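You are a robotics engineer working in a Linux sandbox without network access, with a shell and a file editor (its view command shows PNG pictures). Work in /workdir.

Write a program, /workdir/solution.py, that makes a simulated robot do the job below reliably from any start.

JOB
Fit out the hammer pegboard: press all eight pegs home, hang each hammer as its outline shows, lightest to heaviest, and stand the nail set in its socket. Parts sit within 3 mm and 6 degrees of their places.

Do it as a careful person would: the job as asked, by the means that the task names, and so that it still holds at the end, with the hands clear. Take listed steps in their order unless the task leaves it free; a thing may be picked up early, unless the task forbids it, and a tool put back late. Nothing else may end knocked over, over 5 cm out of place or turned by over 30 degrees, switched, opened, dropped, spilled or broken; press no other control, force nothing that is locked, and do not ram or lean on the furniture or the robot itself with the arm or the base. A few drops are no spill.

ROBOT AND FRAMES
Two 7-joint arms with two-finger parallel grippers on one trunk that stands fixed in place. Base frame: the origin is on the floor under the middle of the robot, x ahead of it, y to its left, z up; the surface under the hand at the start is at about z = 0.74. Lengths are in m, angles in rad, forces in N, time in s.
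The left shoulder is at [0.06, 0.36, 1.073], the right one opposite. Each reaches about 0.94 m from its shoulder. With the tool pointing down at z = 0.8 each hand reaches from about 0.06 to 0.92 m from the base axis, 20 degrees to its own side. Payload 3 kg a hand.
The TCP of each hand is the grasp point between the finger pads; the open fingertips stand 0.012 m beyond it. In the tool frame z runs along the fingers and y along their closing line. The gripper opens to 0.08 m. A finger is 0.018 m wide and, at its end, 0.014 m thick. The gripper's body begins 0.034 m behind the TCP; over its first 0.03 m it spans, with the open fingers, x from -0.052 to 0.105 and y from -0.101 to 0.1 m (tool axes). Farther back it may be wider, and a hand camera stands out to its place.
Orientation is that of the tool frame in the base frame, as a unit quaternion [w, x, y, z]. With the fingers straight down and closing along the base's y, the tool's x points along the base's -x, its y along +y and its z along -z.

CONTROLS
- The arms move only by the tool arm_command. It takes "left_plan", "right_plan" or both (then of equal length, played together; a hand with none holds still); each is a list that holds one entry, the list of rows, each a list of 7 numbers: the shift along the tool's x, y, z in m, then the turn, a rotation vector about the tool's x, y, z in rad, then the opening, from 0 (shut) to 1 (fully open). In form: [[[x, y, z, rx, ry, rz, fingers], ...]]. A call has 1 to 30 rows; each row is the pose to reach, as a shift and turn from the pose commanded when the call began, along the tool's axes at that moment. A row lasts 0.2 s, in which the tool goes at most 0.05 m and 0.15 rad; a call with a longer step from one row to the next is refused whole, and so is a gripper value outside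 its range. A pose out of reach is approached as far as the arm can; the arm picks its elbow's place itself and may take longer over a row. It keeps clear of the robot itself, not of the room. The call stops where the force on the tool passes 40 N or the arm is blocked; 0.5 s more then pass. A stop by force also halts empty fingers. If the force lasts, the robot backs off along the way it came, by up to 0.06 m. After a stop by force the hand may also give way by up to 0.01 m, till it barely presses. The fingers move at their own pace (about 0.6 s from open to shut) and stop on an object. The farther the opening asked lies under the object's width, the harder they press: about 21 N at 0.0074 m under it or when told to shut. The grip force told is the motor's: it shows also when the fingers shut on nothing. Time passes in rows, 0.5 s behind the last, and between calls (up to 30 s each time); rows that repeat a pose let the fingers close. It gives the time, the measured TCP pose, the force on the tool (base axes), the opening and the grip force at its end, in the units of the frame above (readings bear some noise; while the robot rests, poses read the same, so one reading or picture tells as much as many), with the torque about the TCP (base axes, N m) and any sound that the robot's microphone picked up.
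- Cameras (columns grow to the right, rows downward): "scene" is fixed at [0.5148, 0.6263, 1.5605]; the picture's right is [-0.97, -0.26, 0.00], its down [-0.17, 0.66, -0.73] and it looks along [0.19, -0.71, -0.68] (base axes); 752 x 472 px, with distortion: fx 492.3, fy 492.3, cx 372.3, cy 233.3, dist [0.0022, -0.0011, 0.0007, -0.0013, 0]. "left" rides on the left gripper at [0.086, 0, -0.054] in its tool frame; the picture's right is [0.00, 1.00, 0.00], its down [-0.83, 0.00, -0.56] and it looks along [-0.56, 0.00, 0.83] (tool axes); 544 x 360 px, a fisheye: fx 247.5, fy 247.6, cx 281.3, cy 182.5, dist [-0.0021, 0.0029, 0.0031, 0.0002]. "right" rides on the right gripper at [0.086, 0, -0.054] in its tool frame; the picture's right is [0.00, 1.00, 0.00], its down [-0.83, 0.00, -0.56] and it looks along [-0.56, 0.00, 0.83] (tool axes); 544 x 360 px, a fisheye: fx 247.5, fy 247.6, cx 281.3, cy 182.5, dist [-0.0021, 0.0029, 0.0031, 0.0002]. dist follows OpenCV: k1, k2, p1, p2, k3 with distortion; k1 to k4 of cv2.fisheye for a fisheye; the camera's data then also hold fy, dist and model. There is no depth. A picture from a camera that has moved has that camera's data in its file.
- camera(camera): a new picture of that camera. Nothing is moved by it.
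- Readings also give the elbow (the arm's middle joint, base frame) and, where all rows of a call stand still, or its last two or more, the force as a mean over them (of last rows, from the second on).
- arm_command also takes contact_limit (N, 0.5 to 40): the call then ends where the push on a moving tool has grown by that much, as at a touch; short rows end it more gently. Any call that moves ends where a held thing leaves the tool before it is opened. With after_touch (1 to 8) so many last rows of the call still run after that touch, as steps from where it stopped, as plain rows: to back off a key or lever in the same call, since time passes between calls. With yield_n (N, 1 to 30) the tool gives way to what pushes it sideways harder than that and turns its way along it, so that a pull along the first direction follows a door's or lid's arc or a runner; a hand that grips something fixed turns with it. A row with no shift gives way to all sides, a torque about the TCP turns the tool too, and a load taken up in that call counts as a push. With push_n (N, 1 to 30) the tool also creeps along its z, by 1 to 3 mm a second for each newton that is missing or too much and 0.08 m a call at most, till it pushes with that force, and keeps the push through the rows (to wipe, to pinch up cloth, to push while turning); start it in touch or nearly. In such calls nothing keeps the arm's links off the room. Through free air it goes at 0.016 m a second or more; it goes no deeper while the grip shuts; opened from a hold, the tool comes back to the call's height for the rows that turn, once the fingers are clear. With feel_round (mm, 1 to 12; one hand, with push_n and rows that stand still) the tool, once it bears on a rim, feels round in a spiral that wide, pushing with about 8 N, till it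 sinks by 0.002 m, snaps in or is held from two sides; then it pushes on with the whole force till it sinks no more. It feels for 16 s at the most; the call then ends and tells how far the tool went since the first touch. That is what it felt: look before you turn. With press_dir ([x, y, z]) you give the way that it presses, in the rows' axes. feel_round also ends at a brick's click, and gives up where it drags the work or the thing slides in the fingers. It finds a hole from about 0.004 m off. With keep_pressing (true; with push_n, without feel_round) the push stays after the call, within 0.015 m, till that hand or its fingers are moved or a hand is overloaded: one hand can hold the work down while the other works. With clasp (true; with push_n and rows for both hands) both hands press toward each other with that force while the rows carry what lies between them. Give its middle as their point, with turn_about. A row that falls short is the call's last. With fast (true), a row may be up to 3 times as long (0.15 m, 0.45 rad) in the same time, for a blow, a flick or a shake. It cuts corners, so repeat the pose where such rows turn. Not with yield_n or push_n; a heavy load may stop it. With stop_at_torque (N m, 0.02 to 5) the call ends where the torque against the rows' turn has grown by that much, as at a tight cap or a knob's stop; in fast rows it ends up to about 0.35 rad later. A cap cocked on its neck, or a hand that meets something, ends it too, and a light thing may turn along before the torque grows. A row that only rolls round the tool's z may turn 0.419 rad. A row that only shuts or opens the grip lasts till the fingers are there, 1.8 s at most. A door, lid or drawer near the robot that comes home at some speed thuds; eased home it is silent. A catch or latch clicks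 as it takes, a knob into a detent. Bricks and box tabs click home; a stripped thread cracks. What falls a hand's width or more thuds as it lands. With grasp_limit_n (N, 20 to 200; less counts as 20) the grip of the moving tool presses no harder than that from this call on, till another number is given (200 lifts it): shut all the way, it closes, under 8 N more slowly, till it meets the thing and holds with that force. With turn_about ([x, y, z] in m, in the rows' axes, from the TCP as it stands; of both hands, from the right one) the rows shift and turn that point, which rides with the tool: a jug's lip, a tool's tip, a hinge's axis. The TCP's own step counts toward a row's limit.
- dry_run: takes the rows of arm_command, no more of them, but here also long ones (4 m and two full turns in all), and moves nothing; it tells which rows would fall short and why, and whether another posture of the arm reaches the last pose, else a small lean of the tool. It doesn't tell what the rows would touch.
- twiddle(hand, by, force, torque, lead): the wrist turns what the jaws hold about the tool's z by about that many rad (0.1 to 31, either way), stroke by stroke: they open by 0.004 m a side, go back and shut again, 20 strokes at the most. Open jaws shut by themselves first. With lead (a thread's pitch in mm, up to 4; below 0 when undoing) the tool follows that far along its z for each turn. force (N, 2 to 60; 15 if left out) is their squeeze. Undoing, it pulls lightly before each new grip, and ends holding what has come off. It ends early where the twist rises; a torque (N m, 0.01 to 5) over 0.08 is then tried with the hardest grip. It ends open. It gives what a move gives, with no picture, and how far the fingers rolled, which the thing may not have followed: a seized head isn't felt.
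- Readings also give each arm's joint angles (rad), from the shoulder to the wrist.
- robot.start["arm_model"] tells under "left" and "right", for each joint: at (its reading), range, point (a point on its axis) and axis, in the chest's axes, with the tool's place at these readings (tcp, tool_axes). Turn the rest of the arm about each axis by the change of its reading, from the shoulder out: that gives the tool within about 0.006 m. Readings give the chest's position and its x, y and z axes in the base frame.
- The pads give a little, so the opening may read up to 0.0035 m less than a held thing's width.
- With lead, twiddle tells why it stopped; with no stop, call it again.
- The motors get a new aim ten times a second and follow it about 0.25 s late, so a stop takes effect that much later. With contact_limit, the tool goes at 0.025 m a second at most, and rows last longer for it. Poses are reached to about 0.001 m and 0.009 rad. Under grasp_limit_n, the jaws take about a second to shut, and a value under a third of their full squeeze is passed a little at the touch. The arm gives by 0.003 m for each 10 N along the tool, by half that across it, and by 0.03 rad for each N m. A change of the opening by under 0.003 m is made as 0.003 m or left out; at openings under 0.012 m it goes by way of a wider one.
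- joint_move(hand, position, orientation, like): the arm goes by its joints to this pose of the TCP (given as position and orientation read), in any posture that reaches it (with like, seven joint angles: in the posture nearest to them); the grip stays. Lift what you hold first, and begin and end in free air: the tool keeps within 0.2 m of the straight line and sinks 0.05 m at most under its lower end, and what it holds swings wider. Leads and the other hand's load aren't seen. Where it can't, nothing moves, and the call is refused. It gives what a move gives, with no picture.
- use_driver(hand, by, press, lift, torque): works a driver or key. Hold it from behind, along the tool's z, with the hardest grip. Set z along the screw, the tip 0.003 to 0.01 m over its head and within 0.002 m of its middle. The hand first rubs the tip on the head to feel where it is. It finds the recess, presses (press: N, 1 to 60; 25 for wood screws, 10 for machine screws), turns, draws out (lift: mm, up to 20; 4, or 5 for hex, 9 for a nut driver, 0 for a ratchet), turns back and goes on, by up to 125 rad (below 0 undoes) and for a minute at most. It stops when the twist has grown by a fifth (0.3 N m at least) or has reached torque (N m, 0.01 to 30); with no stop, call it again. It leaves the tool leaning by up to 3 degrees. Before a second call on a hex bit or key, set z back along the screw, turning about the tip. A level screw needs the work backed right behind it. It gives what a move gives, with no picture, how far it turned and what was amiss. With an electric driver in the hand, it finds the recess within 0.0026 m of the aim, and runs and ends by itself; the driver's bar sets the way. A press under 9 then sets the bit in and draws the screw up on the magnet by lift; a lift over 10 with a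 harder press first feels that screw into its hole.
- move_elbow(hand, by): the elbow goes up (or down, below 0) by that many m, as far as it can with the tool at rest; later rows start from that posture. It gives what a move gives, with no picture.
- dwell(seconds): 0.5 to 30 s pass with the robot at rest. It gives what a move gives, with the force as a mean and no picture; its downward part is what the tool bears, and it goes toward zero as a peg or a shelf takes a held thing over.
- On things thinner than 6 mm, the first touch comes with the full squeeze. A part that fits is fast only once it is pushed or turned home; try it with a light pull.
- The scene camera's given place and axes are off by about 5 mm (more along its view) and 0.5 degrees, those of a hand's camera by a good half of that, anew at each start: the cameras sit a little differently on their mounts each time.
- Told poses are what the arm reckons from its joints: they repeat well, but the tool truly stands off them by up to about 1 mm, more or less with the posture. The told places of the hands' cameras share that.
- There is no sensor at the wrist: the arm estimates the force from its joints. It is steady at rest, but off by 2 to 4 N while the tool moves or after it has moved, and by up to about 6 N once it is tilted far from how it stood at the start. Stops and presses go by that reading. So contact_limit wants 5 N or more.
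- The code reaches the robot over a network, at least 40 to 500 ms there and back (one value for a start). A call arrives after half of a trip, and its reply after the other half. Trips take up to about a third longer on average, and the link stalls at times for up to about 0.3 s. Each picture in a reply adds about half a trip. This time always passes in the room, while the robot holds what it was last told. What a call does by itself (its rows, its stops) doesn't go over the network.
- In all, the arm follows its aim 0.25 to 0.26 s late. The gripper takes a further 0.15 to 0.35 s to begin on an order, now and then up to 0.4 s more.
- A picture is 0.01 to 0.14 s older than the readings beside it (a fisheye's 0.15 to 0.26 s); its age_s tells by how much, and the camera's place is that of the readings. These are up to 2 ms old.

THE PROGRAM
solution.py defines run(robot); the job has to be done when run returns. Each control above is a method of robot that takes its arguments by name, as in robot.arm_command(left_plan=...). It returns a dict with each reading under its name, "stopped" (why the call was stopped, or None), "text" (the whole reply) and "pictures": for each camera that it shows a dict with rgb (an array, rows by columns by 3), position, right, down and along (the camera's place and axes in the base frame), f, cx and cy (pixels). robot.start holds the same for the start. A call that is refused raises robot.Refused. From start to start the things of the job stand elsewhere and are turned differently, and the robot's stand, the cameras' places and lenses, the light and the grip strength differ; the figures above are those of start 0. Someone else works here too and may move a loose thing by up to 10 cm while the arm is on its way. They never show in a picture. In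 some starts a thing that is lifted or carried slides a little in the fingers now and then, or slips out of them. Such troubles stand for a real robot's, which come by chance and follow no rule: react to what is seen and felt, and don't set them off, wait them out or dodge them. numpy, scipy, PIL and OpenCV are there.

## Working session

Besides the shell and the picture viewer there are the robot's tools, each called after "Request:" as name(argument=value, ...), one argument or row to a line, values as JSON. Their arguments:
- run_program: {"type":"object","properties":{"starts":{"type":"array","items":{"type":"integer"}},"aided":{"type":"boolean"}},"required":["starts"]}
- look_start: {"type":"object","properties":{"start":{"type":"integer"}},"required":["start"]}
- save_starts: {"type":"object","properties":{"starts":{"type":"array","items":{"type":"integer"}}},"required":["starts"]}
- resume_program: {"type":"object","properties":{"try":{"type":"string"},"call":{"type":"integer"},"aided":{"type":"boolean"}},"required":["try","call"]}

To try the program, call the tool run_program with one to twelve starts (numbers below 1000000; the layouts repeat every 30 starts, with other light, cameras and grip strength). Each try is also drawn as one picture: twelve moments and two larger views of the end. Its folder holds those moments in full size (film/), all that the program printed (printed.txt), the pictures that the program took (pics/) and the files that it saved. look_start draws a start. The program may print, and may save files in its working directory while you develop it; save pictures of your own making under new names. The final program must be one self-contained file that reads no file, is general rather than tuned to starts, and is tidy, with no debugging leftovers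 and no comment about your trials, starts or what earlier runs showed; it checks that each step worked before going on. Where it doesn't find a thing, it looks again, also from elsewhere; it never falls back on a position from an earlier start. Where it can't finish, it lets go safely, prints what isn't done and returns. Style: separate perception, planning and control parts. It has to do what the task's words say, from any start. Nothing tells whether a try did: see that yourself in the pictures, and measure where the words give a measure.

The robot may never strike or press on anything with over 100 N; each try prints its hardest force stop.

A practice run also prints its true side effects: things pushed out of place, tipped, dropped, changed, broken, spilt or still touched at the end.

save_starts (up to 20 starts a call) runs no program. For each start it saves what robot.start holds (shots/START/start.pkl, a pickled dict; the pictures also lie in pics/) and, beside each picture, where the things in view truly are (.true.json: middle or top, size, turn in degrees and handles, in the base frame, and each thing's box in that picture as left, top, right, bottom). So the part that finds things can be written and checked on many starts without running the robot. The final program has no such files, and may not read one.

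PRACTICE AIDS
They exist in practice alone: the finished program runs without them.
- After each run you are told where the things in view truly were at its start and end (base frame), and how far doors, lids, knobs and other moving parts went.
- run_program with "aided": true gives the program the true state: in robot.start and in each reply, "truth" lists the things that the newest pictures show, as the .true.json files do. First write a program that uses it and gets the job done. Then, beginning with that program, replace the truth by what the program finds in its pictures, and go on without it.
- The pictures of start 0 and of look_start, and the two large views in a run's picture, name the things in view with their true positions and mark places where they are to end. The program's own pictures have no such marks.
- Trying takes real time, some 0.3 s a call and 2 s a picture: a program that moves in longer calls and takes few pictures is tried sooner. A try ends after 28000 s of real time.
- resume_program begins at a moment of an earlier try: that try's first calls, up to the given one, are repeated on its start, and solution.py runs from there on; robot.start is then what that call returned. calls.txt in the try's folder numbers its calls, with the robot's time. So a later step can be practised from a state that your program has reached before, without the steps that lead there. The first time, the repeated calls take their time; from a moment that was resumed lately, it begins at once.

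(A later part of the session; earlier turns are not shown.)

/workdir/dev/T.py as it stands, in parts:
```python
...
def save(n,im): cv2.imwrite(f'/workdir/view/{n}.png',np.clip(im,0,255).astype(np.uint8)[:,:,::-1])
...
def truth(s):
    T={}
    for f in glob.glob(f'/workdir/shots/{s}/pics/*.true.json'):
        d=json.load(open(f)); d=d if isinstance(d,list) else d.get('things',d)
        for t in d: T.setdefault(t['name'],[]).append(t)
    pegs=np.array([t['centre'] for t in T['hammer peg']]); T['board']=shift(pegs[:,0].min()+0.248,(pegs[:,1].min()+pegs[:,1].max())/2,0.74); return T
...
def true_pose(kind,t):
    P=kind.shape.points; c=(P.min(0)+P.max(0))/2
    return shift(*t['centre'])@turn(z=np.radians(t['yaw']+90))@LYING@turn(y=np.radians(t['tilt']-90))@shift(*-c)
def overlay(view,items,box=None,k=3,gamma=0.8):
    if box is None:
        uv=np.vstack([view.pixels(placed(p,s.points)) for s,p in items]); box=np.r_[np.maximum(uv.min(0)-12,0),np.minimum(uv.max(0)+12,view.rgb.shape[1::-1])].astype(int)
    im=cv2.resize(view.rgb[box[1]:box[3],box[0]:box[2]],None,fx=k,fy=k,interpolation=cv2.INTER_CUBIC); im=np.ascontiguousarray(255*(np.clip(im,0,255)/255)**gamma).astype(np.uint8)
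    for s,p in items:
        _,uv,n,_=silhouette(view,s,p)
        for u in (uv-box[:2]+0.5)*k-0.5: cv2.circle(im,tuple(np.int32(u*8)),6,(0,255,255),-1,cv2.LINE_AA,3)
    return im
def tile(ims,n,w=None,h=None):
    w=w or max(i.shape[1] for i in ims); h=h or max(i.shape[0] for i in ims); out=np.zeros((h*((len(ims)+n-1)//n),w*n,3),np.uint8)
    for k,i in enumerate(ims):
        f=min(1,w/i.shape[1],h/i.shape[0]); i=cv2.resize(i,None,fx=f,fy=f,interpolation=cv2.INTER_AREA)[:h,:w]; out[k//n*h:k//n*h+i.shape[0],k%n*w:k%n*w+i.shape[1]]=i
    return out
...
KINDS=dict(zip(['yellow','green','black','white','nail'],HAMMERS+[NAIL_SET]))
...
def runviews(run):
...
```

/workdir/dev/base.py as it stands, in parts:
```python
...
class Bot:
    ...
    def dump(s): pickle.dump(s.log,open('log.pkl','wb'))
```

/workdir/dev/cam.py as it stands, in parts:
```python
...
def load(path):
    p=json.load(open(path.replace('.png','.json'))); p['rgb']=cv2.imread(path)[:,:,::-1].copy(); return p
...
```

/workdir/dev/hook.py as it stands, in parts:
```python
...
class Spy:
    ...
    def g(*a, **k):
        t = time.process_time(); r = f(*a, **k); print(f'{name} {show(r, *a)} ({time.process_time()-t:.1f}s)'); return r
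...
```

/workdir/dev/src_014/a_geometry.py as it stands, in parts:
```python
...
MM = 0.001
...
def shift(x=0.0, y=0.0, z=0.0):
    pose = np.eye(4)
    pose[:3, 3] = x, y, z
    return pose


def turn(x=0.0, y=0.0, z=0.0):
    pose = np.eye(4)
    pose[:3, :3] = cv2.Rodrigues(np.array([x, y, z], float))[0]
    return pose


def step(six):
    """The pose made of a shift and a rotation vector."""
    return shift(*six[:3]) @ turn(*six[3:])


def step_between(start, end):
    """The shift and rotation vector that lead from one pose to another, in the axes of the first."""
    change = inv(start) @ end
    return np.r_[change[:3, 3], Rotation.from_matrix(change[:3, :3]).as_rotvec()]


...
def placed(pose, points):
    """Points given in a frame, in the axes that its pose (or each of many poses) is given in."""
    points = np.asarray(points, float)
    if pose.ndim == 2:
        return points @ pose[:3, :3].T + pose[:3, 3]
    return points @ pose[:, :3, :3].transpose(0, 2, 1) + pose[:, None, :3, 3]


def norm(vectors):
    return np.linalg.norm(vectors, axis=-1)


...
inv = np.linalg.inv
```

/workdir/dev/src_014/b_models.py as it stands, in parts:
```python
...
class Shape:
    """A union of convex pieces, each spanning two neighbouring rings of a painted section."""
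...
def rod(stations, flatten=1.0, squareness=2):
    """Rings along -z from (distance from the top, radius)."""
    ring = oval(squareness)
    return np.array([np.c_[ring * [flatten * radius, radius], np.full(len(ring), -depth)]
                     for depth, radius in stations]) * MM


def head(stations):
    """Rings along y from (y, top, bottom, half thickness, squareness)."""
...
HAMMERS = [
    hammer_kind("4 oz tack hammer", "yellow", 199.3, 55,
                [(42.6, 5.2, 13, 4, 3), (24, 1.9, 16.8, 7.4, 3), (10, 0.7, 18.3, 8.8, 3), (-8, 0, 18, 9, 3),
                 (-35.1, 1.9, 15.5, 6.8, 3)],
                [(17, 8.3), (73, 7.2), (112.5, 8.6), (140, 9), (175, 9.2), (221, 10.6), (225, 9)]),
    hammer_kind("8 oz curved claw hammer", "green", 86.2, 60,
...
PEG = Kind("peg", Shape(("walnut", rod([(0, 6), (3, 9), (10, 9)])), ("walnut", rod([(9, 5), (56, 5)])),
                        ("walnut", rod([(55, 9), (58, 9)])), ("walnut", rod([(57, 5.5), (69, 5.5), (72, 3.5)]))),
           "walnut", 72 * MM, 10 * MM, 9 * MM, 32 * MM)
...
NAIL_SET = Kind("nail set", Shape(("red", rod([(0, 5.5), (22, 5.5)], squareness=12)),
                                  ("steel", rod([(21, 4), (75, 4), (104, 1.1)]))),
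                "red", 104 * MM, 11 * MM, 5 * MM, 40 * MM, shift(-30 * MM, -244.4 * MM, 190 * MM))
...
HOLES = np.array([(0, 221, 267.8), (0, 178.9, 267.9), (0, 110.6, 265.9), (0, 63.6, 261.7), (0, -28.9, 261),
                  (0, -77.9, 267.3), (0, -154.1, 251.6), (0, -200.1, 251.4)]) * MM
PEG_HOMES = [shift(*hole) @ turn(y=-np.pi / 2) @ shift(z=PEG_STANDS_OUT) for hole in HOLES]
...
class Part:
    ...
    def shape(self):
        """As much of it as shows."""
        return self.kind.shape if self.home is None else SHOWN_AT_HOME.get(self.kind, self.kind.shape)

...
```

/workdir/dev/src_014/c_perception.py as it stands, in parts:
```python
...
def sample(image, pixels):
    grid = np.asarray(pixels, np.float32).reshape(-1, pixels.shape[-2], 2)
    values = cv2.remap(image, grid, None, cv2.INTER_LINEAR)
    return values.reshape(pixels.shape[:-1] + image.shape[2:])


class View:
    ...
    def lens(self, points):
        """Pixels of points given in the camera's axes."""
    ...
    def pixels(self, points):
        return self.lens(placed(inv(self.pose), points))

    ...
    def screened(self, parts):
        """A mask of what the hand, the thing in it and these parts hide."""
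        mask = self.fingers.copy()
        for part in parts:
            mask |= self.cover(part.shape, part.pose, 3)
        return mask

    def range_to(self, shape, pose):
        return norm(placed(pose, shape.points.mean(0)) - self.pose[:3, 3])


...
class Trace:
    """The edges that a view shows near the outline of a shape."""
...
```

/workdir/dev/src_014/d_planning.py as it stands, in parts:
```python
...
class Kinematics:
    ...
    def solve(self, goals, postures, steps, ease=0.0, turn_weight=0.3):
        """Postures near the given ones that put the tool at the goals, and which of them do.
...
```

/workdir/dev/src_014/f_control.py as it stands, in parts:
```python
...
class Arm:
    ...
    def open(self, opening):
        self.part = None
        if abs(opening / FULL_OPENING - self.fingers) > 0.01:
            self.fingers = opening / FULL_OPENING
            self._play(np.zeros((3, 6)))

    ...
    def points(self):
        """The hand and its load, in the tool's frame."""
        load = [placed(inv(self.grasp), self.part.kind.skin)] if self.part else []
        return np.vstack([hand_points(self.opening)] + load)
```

View /workdir/view/cal.png

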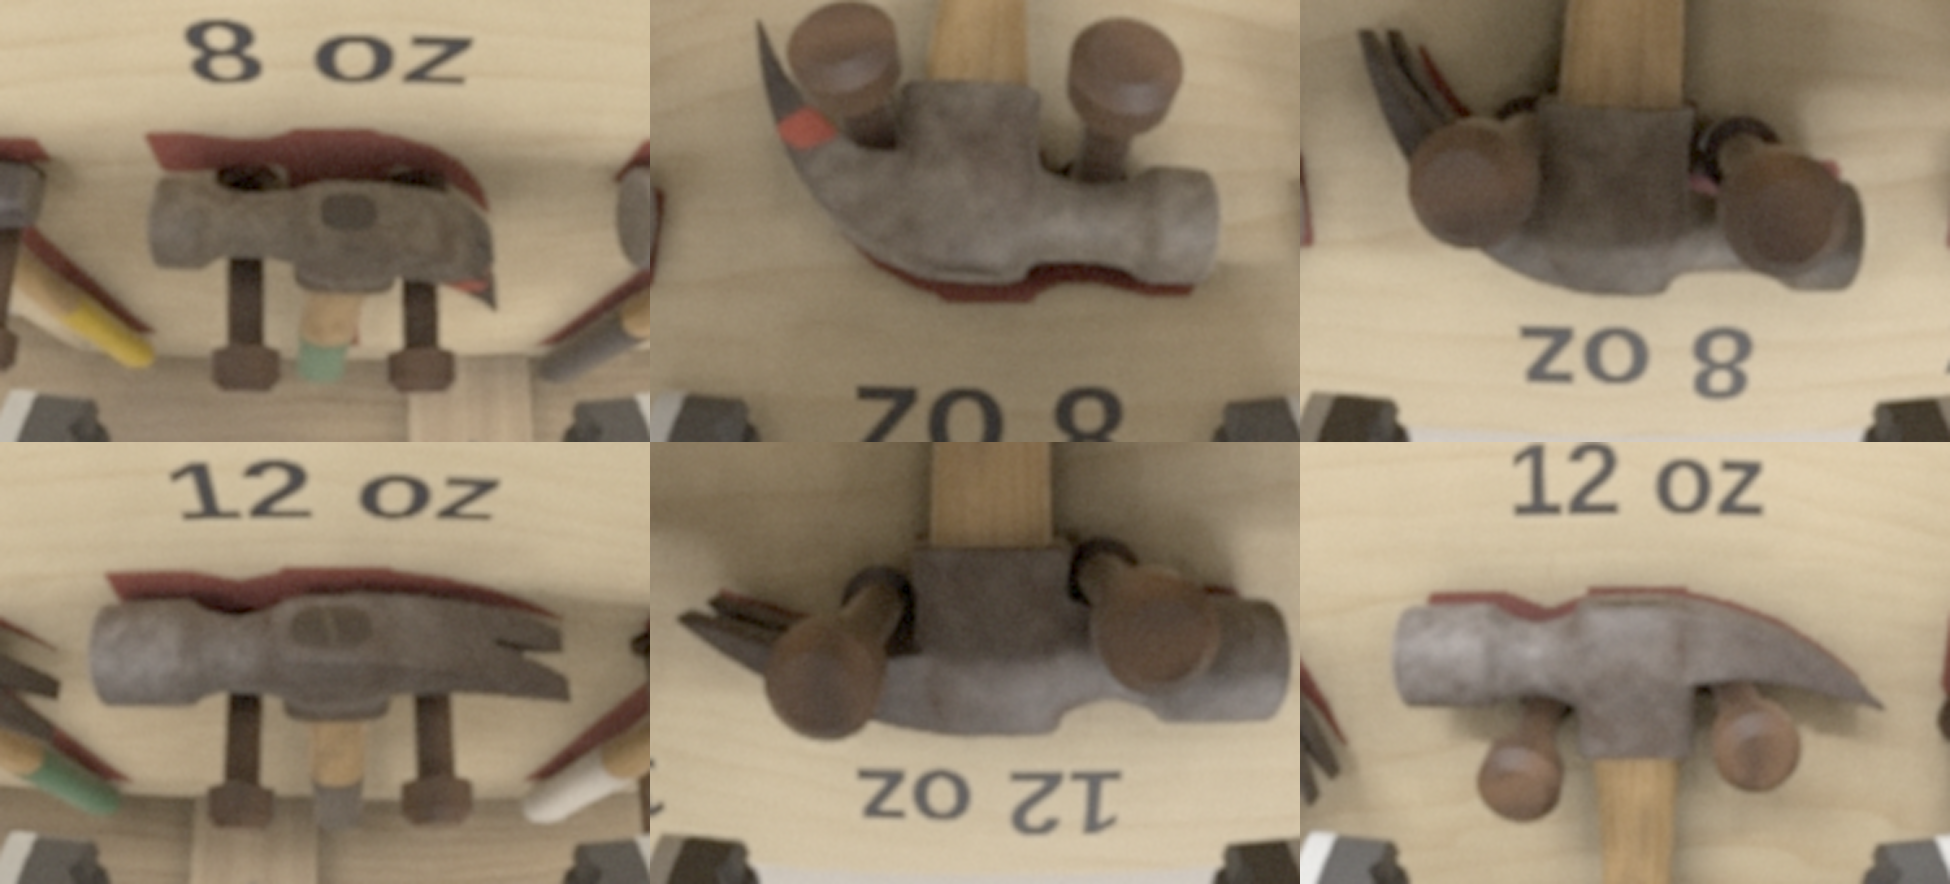

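```bash
cd /workdir; cat > dev/ba2.py <<'E'
exec(open('/workdir/dev/T.py').read())
import scipy.sparse as sp, scipy.sparse.linalg as spl, copy, os
def head2(stations,sq): return head([tuple(s)+(sq,) for s in stations])
INIT={
'yellow':dict(heads=[([(42.5,6,12.5,3.5),(41,5,13,4.5),(24,1.9,16.8,7.4),(10,0.7,18,8.8),(-3,0,18,9),(-14,0.4,17.6,8.7),(-33.5,1.9,15.5,6.8),(-35,3,14.5,5.5)],3)],eye=[],
  handle=[([(15,8.3),(45,7.6),(73,7.2),(112.5,8.6),(175,9.2),(221,10.6),(225,9)],0.8,2.5)]),
'green':dict(heads=[([(48,3.5,21.5,9),(46,1.5,23.5,11),(37,1.2,23.8,11.3),(32,4,21,8.5),(25,5,19.5,7.3),(10,3.6,21,8.5)],2),
  ([(-3,0.2,20,10),(-10,0.8,20,10),(-17,3.6,20.5,10),(-24.7,8.2,24,10),(-32.8,16,30.1,10),(-40,27.5,39,9.5),(-47.3,48,49.4,8)],4)],eye=[([(0.2,10),(3,13.5),(35,13.8),(37,12.5)],0.8,3)],
  handle=[([(35,11),(57,10),(79,9.6),(125,11.5),(200,12.4),(245,14.4),(250,12)],0.8,2.5)]),
'black':dict(heads=[([(60,4,25,10.5),(58,1.8,27,12.6),(38,1.3,27.3,13),(32,4.5,25,10.3),(25,6,24,9.1),(11,2.5,26.5,12)],2),
  ([(-3,0.1,18,11),(-14,1.5,18,11),(-26.5,4.4,17.6,11),(-38.2,8.8,19.1,11),(-51,16.4,22.7,10.5),(-63.1,25.3,26.5,9)],4)],eye=[([(0.2,11),(2,13.8),(36,14),(38.5,12.8)],0.8,3)],
  handle=[([(36,11.3),(60,10.4),(85,10),(129,11.9),(208,12.8),(253,14.5),(258,12.3)],0.8,2.5)]),
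'white':dict(heads=[([(33,6.7,28,11),(30.3,2.9,32.3,14.7),(22.7,0.9,33.2,16),(3,0,33.3,16),(-14.1,0.3,33.3,16),(-25.5,5.6,32.8,14.5),(-33.5,12,31.4,12),(-37.2,16.7,27.6,8)],3.5)],eye=[],
  handle=[([(30,11),(52,10),(74,9.5),(120,11.6),(192,12.4),(235,14.3),(240,12.2)],0.8,2.5)]),
'peg':dict(rods=[([(0,6),(3,9),(8,9),(10,7)],),([(9,5),(56,5)],),([(55,9),(58,9)],)]),
'nail':dict(rods=[([(0,5.5),(22,5.5)],1.0,12),([(21,4),(52,4)],)])}
SIZE={'yellow':(18,78,225),'green':(23,96,250),'black':(26,124,258),'white':(32,70,240)}
def flat(x):
    if isinstance(x,dict): return [v for k in x for v in flat(x[k])]
    if isinstance(x,(list,tuple)): return [v for i in x for v in flat(i)]
    return [float(x)]
def unflat(x,it):
    if isinstance(x,dict): return {k:unflat(x[k],it) for k in x}
    if isinstance(x,(list,tuple)): return type(x)(unflat(i,it) for i in x)
    return float(next(it))
def sig(name):
    d=INIT[name]; o=[]
    for k in d:
        for sec in d[k]:
            for j,st in enumerate(sec[0]): o+=[(1.0 if k!='handle' else 1 if j in(0,3,5,6) else 0.01)]+[1.5]*(len(st)-1)
            o+= [0.7] if k=='heads' else [0.08,0.5][:len(sec)-1]
    return np.array(o)
def build(name,th):
    d=unflat(INIT[name],iter(th))
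    if 'rods' in d: return Shape(*[(('red','steel')[i] if name=='nail' else 'walnut',rod(*r)) for i,r in enumerate(d['rods'])])
    st,f,q=d['handle'][0]
    return Shape(*[('steel',head2(*h)) for h in d['heads']],*[('steel',rod(*e)) for e in d['eye']],('ash',rod(st[:4],f,q)),(name,rod(st[3:],f,q)))
def silhouette_ix(view,shape,pose):
    to_camera=inv(view.pose)@pose; fine=np.zeros(np.multiply(view.free.shape,2),np.uint8); A,B,paints=[],[],[]; o=0
    PX=view.lens(placed(to_camera,shape.points))
    for piece,paint in zip(shape.pieces,shape.paints):
        px=PX[o:o+len(piece)]; hull=cv2.convexHull(np.float32(px),returnPoints=False)[:,0]
        cv2.fillConvexPoly(fine,np.int32(px[hull]*32),1,shift=4); A.append(o+hull); B.append(o+np.roll(hull,-1)); paints+=[paint]*len(hull); o+=len(piece)
    A,B=np.concatenate(A),np.concatenate(B); spans=PX[B]-PX[A]; lengths=norm(spans)+1e-9; total=np.cumsum(lengths)
    marks=np.arange(1e-3,total[-1],max(2.0,total[-1]/4000)); e=np.searchsorted(total,marks); w=(total[e]-marks)/lengths[e]
    pts=shape.points[B[e]]*(1-w[:,None])+shape.points[A[e]]*w[:,None]; px=view.lens(placed(to_camera,pts)); n=spans[e][:,::-1]*[1,-1]/lengths[e,None]
    keep=sample(fine,2*(px+1.2*n))==0
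    return np.c_[pts,A[e],B[e],w][keep],px[keep],n[keep],np.array(paints)[e[keep]]
_sil=silhouette
def trace(view,shape,cov,pose,reach):
    global silhouette
    silhouette=silhouette_ix
    try: return Trace(view,shape,cov,pose,reach)
    finally: silhouette=_sil
def tpose(kind,t,near=None):
    P=kind.shape.points; c=(P.min(0)+P.max(0))/2
    if t['tilt']<45: return shift(*t['centre'])@turn(z=np.radians(t['yaw']+90))@shift(*-c)
    return true_pose(kind,t)
E
cat > dev/ba3.py <<'E'
exec(open('/workdir/dev/ba2.py').read())
# gather observations
views=[]; objs=[]; obs=[]
def add_obj(name,pose,centre,rs): objs.append(dict(name=name,pose=pose,pose0=pose.copy(),centre=None if centre is None else np.array(centre),rs=np.array(rs))); return len(objs)-1
for run in ['015_start1','013_start3','014_start0','014_start1','014_start2','014_start11']:
    S,L,V=runviews(run); B=truth(int(run.split('start')[1]))['board']; shared={}; cnt={}
    for n,v in V.items():
        T=v.truth or []; parts={}
        for key,kind in KINDS.items():
            t=[t for t in T if ('nail set' if key=='nail' else key) in t['name']]
            if t: parts[key]=(kind,t[0],tpose(kind,t[0]))
        pegs=[]
        for t in T:
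            if 'hammer peg' in t['name']:
                if t['tilt']>80 and t['centre'][0]>B[0,3]-0.03:
                    k=int(np.argmin(abs(HOLES[:,1]+B[1,3]-t['centre'][1]))); parts[k]=(PEG,t,B@PEG_HOMES[k])
                elif t['tilt']<10: parts[100+len(parts)]=(PEG,t,shift(*t['centre'])@shift(z=0.036))
        v.parts={k:Part(p[0],p[2],np.eye(4) if (p[0] is PEG and k<100) or (p[0] is NAIL_SET and p[1]['tilt']<45) else None) for k,p in parts.items()}
        use=[]
        for key,(kind,t,pose) in parts.items():
            if run[:3]=='015':
                if v.range_to(kind.shape,pose)<0.3 or norm(pose[:3,3]-v.pose[:3,3])<0.24:
                    if key not in shared:
                        if key=='green': pose=pose@shift(z=-0.125)@turn(x=np.radians(3.5))@shift(z=0.125)
                        shared[key]=add_obj('peg' if kind is PEG else key,pose,t['centre'],[0.05,0.05,0.0001 if kind is PEG else 0.02])
                    use.append((key,shared[key]))
            elif kind in HAMMERS and v.range_to(kind.shape,pose)<0.2 and abs(placed(inv(v.tool),t['centre'])[1])<0.03:
                held=v.read[v.hand+'_opening']<0.028; typ=(key,held,t['tilt']<45)
                cnt[typ]=cnt.get(typ,0)+1
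                if cnt[typ]>3: continue
                if t['tilt']<45:
                    c=shift(z=-kind.length/2); tl=np.radians(t['tilt'])
                    if held: pose=pose@c@turn(y=tl)@inv(c)
                    elif t['tilt']>1: continue
                    use.append((key,add_obj(key,pose,t['centre'],[0.015,0.015,0.007])))
                elif abs(t['tilt']-90)<=1: use.append((key,add_obj(key,pose,t['centre'],[0.007,0.01,0.02])))
        if use:
            v.pose0=v.pose.copy(); v.tag=(run,n); v.L=None; v.read=None; views.append(v); obs+=[(len(views)-1,o,key) for key,o in use]
print(len(views),len(objs),len(obs))
TH={k:np.array(flat(INIT[k])) for k in INIT}; TH0=copy.deepcopy(TH)
off={}; N=0
for k in TH: off[k]=N; N+=len(TH[k])
oc=N; N+=6*len(views); oo=N; N+=6*len(objs)
def centre_of(name,shape):
    if name=='peg': return np.array([0,0,-0.036])
    if name=='nail': return np.array([0,0,-0.052])
    return (shape.points.min(0)+shape.points.max(0))/2
for it,(reach,free_shape) in enumerate([(8,0),(6,0),(5,0),(4,1),(3.5,1),(3,1),(2.5,1),(2.5,1),(2,1),(2,1),(2,1)]):
    SH={k:build(k,TH[k]) for k in TH}
    D={k:np.stack([(build(k,TH[k]+0.01*u).points-SH[k].points)/0.01 for u in np.eye(len(TH[k]))],-1) for k in TH}
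    H=np.zeros((N,N)); g=np.zeros(N); stats={}
    def add(cols,J,r,w):
        Jw=J.T*w; H[np.ix_(cols,cols)]+=Jw@J; g[cols]+=Jw@r
    for vi,oi,key in obs: views[vi].parts[key].pose=objs[oi]['pose']
    for vi,oi,key in obs:
        v,o=views[vi],objs[oi]; name=o['name']; pose=o['pose']; me=v.parts[key]
        if name=='peg': near=[p for p in v.parts.values() if p is not me and (p.kind is not PEG or v.range_to(p.shape,p.pose)<v.range_to(me.shape,pose))]
        else: near=[p for p in v.parts.values() if p is not me and (v.range_to(p.shape,p.pose)<v.range_to(me.shape,pose) or (p.kind is PEG and p.home is not None and v.pose[0,3]<p.pose[0,3]+0.01 and pose[0,3]>p.pose[0,3]))]
        tr=trace(v,SH[name],v.screened(near),pose,reach)
        if len(tr.points)<10: continue
        P=tr.points[:,:3]; A,Bi,w=tr.points[:,3].astype(int),tr.points[:,4].astype(int),tr.points[:,5]
        T=inv(v.pose)@pose; C=placed(T,P); px=v.lens(C); r=((px-tr.found)*tr.normals).sum(1)
        Gc=np.stack([((v.lens(C+1e-5*u)-px)*tr.normals).sum(1)/1e-5 for u in np.eye(3)],1); Go=Gc@T[:3,:3]
        Js=np.einsum('ij,ijk->ik',Go,D[name][Bi]*(1-w)[:,None,None]+D[name][A]*w[:,None,None])*free_shape
        J=np.c_[Js,-Gc,-np.cross(C,Gc),Go,np.cross(P,Go)]
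        tol=0.3*reach; W=tr.strength/(1+(r/tol)**2)**2/(2*tol)**2
        add(np.r_[off[name]+np.arange(len(TH[name])),oc+6*vi+np.arange(6),oo+6*oi+np.arange(6)],J,r,W)
        stats.setdefault(name,[]).append(np.mean(tr.strength*(abs(r)<1.2))); o['sup']=stats[name][-1]
    for vi,v in enumerate(views): add(oc+6*vi+np.arange(6),np.eye(6),step_between(v.pose0,v.pose),1/np.array([0.0007]*3+[0.003]*3)**2)
    for oi,o in enumerate(objs):
        c=centre_of(o['name'],SH[o['name']]); R=o['pose'][:3,:3]
        add(oo+6*oi+np.arange(6),np.c_[R,R@np.cross(np.eye(3),c).T],placed(o['pose'],c)-o['centre'],np.ones(3)/0.00035**2)
        add(oo+6*oi+3+np.arange(3),np.eye(3),step_between(o['pose0'],o['pose'])[3:],1/o['rs']**2)
    for k in TH:
        cols=off[k]+np.arange(len(TH[k])); add(cols,np.eye(len(cols)),TH[k]-TH0[k],1/sig(k)**2); H[cols,cols]+=0.5/sig(k)**2
        P=SH[k].points; hi,lo=P.argmax(0),P.argmin(0)
        if free_shape:
            add(cols,D[k][hi[2],2][None],P[hi[2],2:],np.ones(1)/0.00005**2)
            if k in SIZE: add(cols,D[k][hi,range(3)]-D[k][lo,range(3)],P.max(0)-P.min(0)-np.array(SIZE[k])*MM,np.ones(3)/0.0002**2)
    d=-np.linalg.solve(H,g)
    for k in TH: TH[k]+=d[off[k]:off[k]+len(TH[k])]
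    for vi,v in enumerate(views): v.pose=v.pose@step(d[oc+6*vi:oc+6*vi+6])
    for oi,o in enumerate(objs): o['pose']=o['pose']@step(d[oo+6*oi:oo+6*oi+6])
    print(it,{k:round(float(np.mean(s)),3) for k,s in stats.items()},flush=True)
for k in TH: print(k,unflat(INIT[k],iter(np.round(TH[k],2)))); P=build(k,TH[k]).points; print((P.max(0)-P.min(0))*1000)
E=np.array([step_between(v.pose0,v.pose)*[1e3,1e3,1e3,57.3,57.3,57.3] for v in views])
for run in dict.fromkeys(v.tag[0] for v in views):
    for h in('left','right'):
        m=[v.tag[0]==run and v.hand==h for v in views]
        if any(m): print(run,h,sum(m),E[m].mean(0).round(2),E[m].std(0).round(2))
pickle.dump((TH,objs,obs,[(v.tag,v.pose) for v in views]),open('/workdir/dev/ba3.pkl','wb'))
B=truth(1)['board']
for o in objs[:13]: print(o['name'],step_between(B if o['name']!='peg' else B@turn(y=-np.pi/2),o['pose'])*[1e3,1e3,1e3,57.3,57.3,57.3])
E
time python3 dev/ba3.py
```

```text
161 102 740
0 {'yellow': 0.577, 'green': 0.244, 'peg': 0.52, 'black': 0.451, 'white': 0.499, 'nail': 0.561}
1 {'yellow': 0.844, 'green': 0.49, 'peg': 0.756, 'black': 0.679, 'white': 0.801, 'nail': 0.876}
2 {'yellow': 0.893, 'green': 0.64, 'peg': 0.831, 'black': 0.749, 'white': 0.848, 'nail': 0.909}
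3 {'yellow': 0.906, 'green': 0.693, 'peg': 0.852, 'black': 0.77, 'white': 0.862, 'nail': 0.916}
4 {'yellow': 0.954, 'green': 0.751, 'peg': 0.911, 'black': 0.864, 'white': 0.914, 'nail': 0.958}
5 {'yellow': 0.956, 'green': 0.782, 'peg': 0.939, 'black': 0.889, 'white': 0.928, 'nail': 0.976}
6 {'yellow': 0.958, 'green': 0.8, 'peg': 0.947, 'black': 0.9, 'white': 0.93, 'nail': 0.984}
7 {'yellow': 0.96, 'green': 0.81, 'peg': 0.946, 'black': 0.905, 'white': 0.931, 'nail': 0.983}
8 {'yellow': 0.959, 'green': 0.833, 'peg': 0.948, 'black': 0.906, 'white': 0.935, 'nail': 0.981}
9 {'yellow': 0.959, 'green': 0.847, 'peg': 0.947, 'black': 0.906, 'white': 0.935, 'nail': 0.981}
10 {'yellow': 0.96, 'green': 0.852, 'peg': 0.946, 'black': 0.907, 'white': 0.935, 'nail': 0.981}
yellow {'heads': [([(42.58, 6.12, 11.8, 3.05), (41.25, 4.34, 13.33, 3.94), (24.28, 1.99, 16.78, 6.16), (10.18, 0.45, 18.45, 9.05), (-2.32, -0.09, 18.21, 9.06), (-13.75, 0.07, 17.53, 8.53), (-34.32, 1.74, 15.47, 6.55), (-35.04, 3.36, 14.29, 5.62)], 4.17)], 'eye': [], 'handle': [([(15.04, 8.73), (45.0, 7.77), (73.0, 7.11), (112.01, 8.89), (175.0, 9.25), (222.05, 10.26), (224.91, 8.79)], 0.8, 2.61)]}
[ 18.129   77.6235 224.9988]
green {'heads': [([(48.28, 4.65, 21.02, 8.59), (46.61, 1.0, 24.17, 11.52), (36.37, 0.79, 23.97, 11.51), (31.14, 3.52, 20.05, 8.63), (25.06, 4.19, 18.68, 7.38), (10.03, 3.4, 20.86, 9.49)], 2.03), ([(-3.68, -0.02, 19.86, 9.88), (-9.52, 0.58, 20.81, 9.01), (-18.11, 3.63, 20.59, 9.69), (-25.51, 8.1, 23.9, 10.47), (-33.23, 15.59, 30.78, 10.3), (-40.87, 28.3, 40.05, 10.62), (-47.3, 45.82, 48.98, 10.71)], 5.8)], 'eye': [([(-0.06, 9.16), (1.98, 12.97), (35.62, 13.93), (36.35, 13.29)], 0.73, 3.86)], 'handle': [([(35.01, 11.39), (57.0, 10.34), (79.0, 9.4), (125.04, 11.62), (200.0, 12.27), (245.65, 13.86),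 (249.99, 12.53)], 0.75, 2.86)]}
[ 23.0356  95.5725 250.0539]
black {'heads': [([(60.3, 4.41, 24.16, 10.28), (58.85, 1.09, 27.44, 13.19), (36.76, 0.66, 27.52, 13.3), (31.33, 4.08, 24.93, 10.37), (24.56, 6.05, 23.77, 8.97), (11.09, 2.12, 26.74, 11.99)], 2.07), ([(-3.46, -0.03, 17.82, 10.72), (-13.96, 0.68, 18.22, 10.22), (-26.78, 4.21, 17.6, 11.05), (-38.97, 8.79, 19.43, 11.04), (-51.92, 16.04, 22.97, 11.09), (-63.24, 24.81, 26.01, 10.97)], 5.92)], 'eye': [([(0.16, 10.89), (0.55, 12.64), (37.6, 15.31), (38.36, 12.98)], 0.71, 4.48)], 'handle': [([(35.98, 11.91), (60.0, 10.53), (85.0, 9.7), (128.66, 11.96), (208.0, 12.7), (253.65, 14.31), (257.99, 12.89)], 0.77, 2.8)]}
[ 26.5923 123.5431 258.0141]
white {'heads': [([(32.98, 6.74, 28.82, 11.58), (30.92, 3.33, 32.66, 14.01), (22.93, 1.27, 34.01, 14.87), (3.28, -0.05, 33.96, 16.11), (-15.22, 0.27, 34.25, 15.98), (-25.64, 5.9, 33.73, 14.7), (-33.94, 12.84, 31.84, 13.69), (-37.08, 16.55, 28.56, 11.73)], 3.39)], 'eye': [], 'handle': [([(30.04, 11.53), (52.0, 10.43), (74.0, 9.3), (120.78, 11.72), (192.0, 12.4), (236.09, 13.94), (239.93, 11.92)], 0.79, 2.55)]}
[ 32.2144  70.0624 239.976 ]
peg {'rods': [([(0.04, 6.0), (2.84, 8.93), (10.22, 8.85), (10.84, 6.95)],), ([(9.11, 4.78), (56.01, 4.68)],), ([(54.74, 8.87), (57.91, 8.57)],)]}
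[17.8663 17.8663 57.8645]
nail {'rods': [([(0.0, 5.36), (20.84, 5.38)], 0.99, 12.02), ([(21.02, 3.73), (53.28, 3.75)],)]}
[10.6329 10.755  53.2815]
015_start1 left 32 [-0.21  0.09 -0.3  -0.13  0.13 -0.07] [0.27 0.25 0.29 0.06 0.06 0.07]
015_start1 right 41 [-0.12  0.05  0.04 -0.21  0.1  -0.01] [0.35 0.49 0.26 0.07 0.05 0.07]
013_start3 left 8 [ 0.5   0.29  0.13 -0.06  0.07 -0.06] [0.15 0.34 0.2  0.06 0.03 0.04]
013_start3 right 6 [ 0.04  0.2   0.08 -0.02  0.03 -0.04] [0.77 0.29 0.27 0.06 0.1  0.03]
014_start0 left 6 [ 0.15  0.58  0.28 -0.08  0.04 -0.03] [0.23 0.08 0.21 0.02 0.04 0.04]
014_start0 right 13 [ 0.22 -0.   -0.25 -0.    0.06 -0.03] [0.87 0.22 0.31 0.02 0.15 0.06]
014_start1 left 12 [-0.18  0.16  0.05 -0.05  0.02 -0.07] [0.59 0.37 0.36 0.05 0.05 0.06]
014_start1 right 11 [ 0.63  0.58  0.17 -0.11  0.11 -0.06] [0.55 0.44 0.25 0.08 0.09 0.03]
014_start2 left 13 [ 0.17  0.22  0.19 -0.03  0.03 -0.03] [0.26 0.39 0.21 0.07 0.04 0.03]
014_start2 right 5 [-0.36  0.17  0.16 -0.04 -0.02 -0.03] [0.42 0.3  0.19 0.04 0.03 0.03]
014_start11 left 3 [-0.31 -0.47  0.19  0.    0.01 -0.07] [0.3  0.31 0.54 0.02 0.02 0.05]
014_start11 right 11 [ 0.67  0.86  0.25 -0.11  0.1  -0.07] [0.36 0.49 0.18 0.09 0.07 0.04]
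yellow [-13.2885 199.267  289.9244   0.5371  -0.4243   0.5639]
green [-20.7674  81.6489 287.6201   3.3706  -2.2223  -1.4352]
peg [267.7571 178.947   57.5487  -0.3539  -0.2804   0.    ]
peg [267.6705 220.7589  57.5593  -0.0287  -0.2809  -0.    ]
peg [262.3086 107.7428  58.2552   2.141   -3.0302  -0.0001]
peg [258.4853  63.6338  57.8981  -0.1714  -2.5369  -0.    ]
black [-15.9682 -53.0731 289.6552  -0.1126  -0.4613   0.8543]
peg [259.47   -29.2622  57.811    0.4994  -1.2855  -0.    ]
peg [267.3824 -77.8837  57.7993   0.01     0.124   -0.    ]
peg [ 250.3157 -153.8648   57.8246   -0.3439   -0.9888   -0.    ]
white [ -20.6359 -177.6613  289.3978    0.4273   -1.3009    0.5245]
nail [ -32.6723 -243.3072  188.7946    0.0883   -1.7254   -0.2672]
peg [ 250.0081 -200.0441   57.8412   -0.0997   -1.1621    0.    ]
real	1m59.919s
user	3m16.443s
sys	0m10.880s
```

```bash
cd /workdir; cat > /tmp/a.py <<'E'
exec(open('/workdir/dev/ba2.py').read())
TH,objs,obs,VP=pickle.load(open('dev/ba3.pkl','rb'))
R={}
ims=[]; key='green'; sh=build(key,TH[key])
sel=[(vi,oi) for vi,oi,k in obs if k==key]
pick=[s for s in sel if VP[s[0]][0][0][:3]!='015'][1:14:2]+[s for s in sel if VP[s[0]][0][0][:3]=='015'][15:25:2]
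for vi,oi in pick:
    (run,n),pose=VP[vi]
    if run not in R: R[run]=runviews(run)[2]
    v=R[run][n]; v.pose=pose; P=objs[oi]['pose']
    uv=v.pixels(placed(P,sh.points[sh.points[:,2]>-0.05])); box=np.r_[np.maximum(uv.min(0)-8,0),uv.max(0)+[8,8]].astype(int)
    ims.append(overlay(v,[(sh,P)],box,k=min(5,640/(box[2]-box[0])),gamma=0.65))
save('cal',tile(ims,3,640,370))
E
python3 /tmp/a.py
```

```text
(no output)
```

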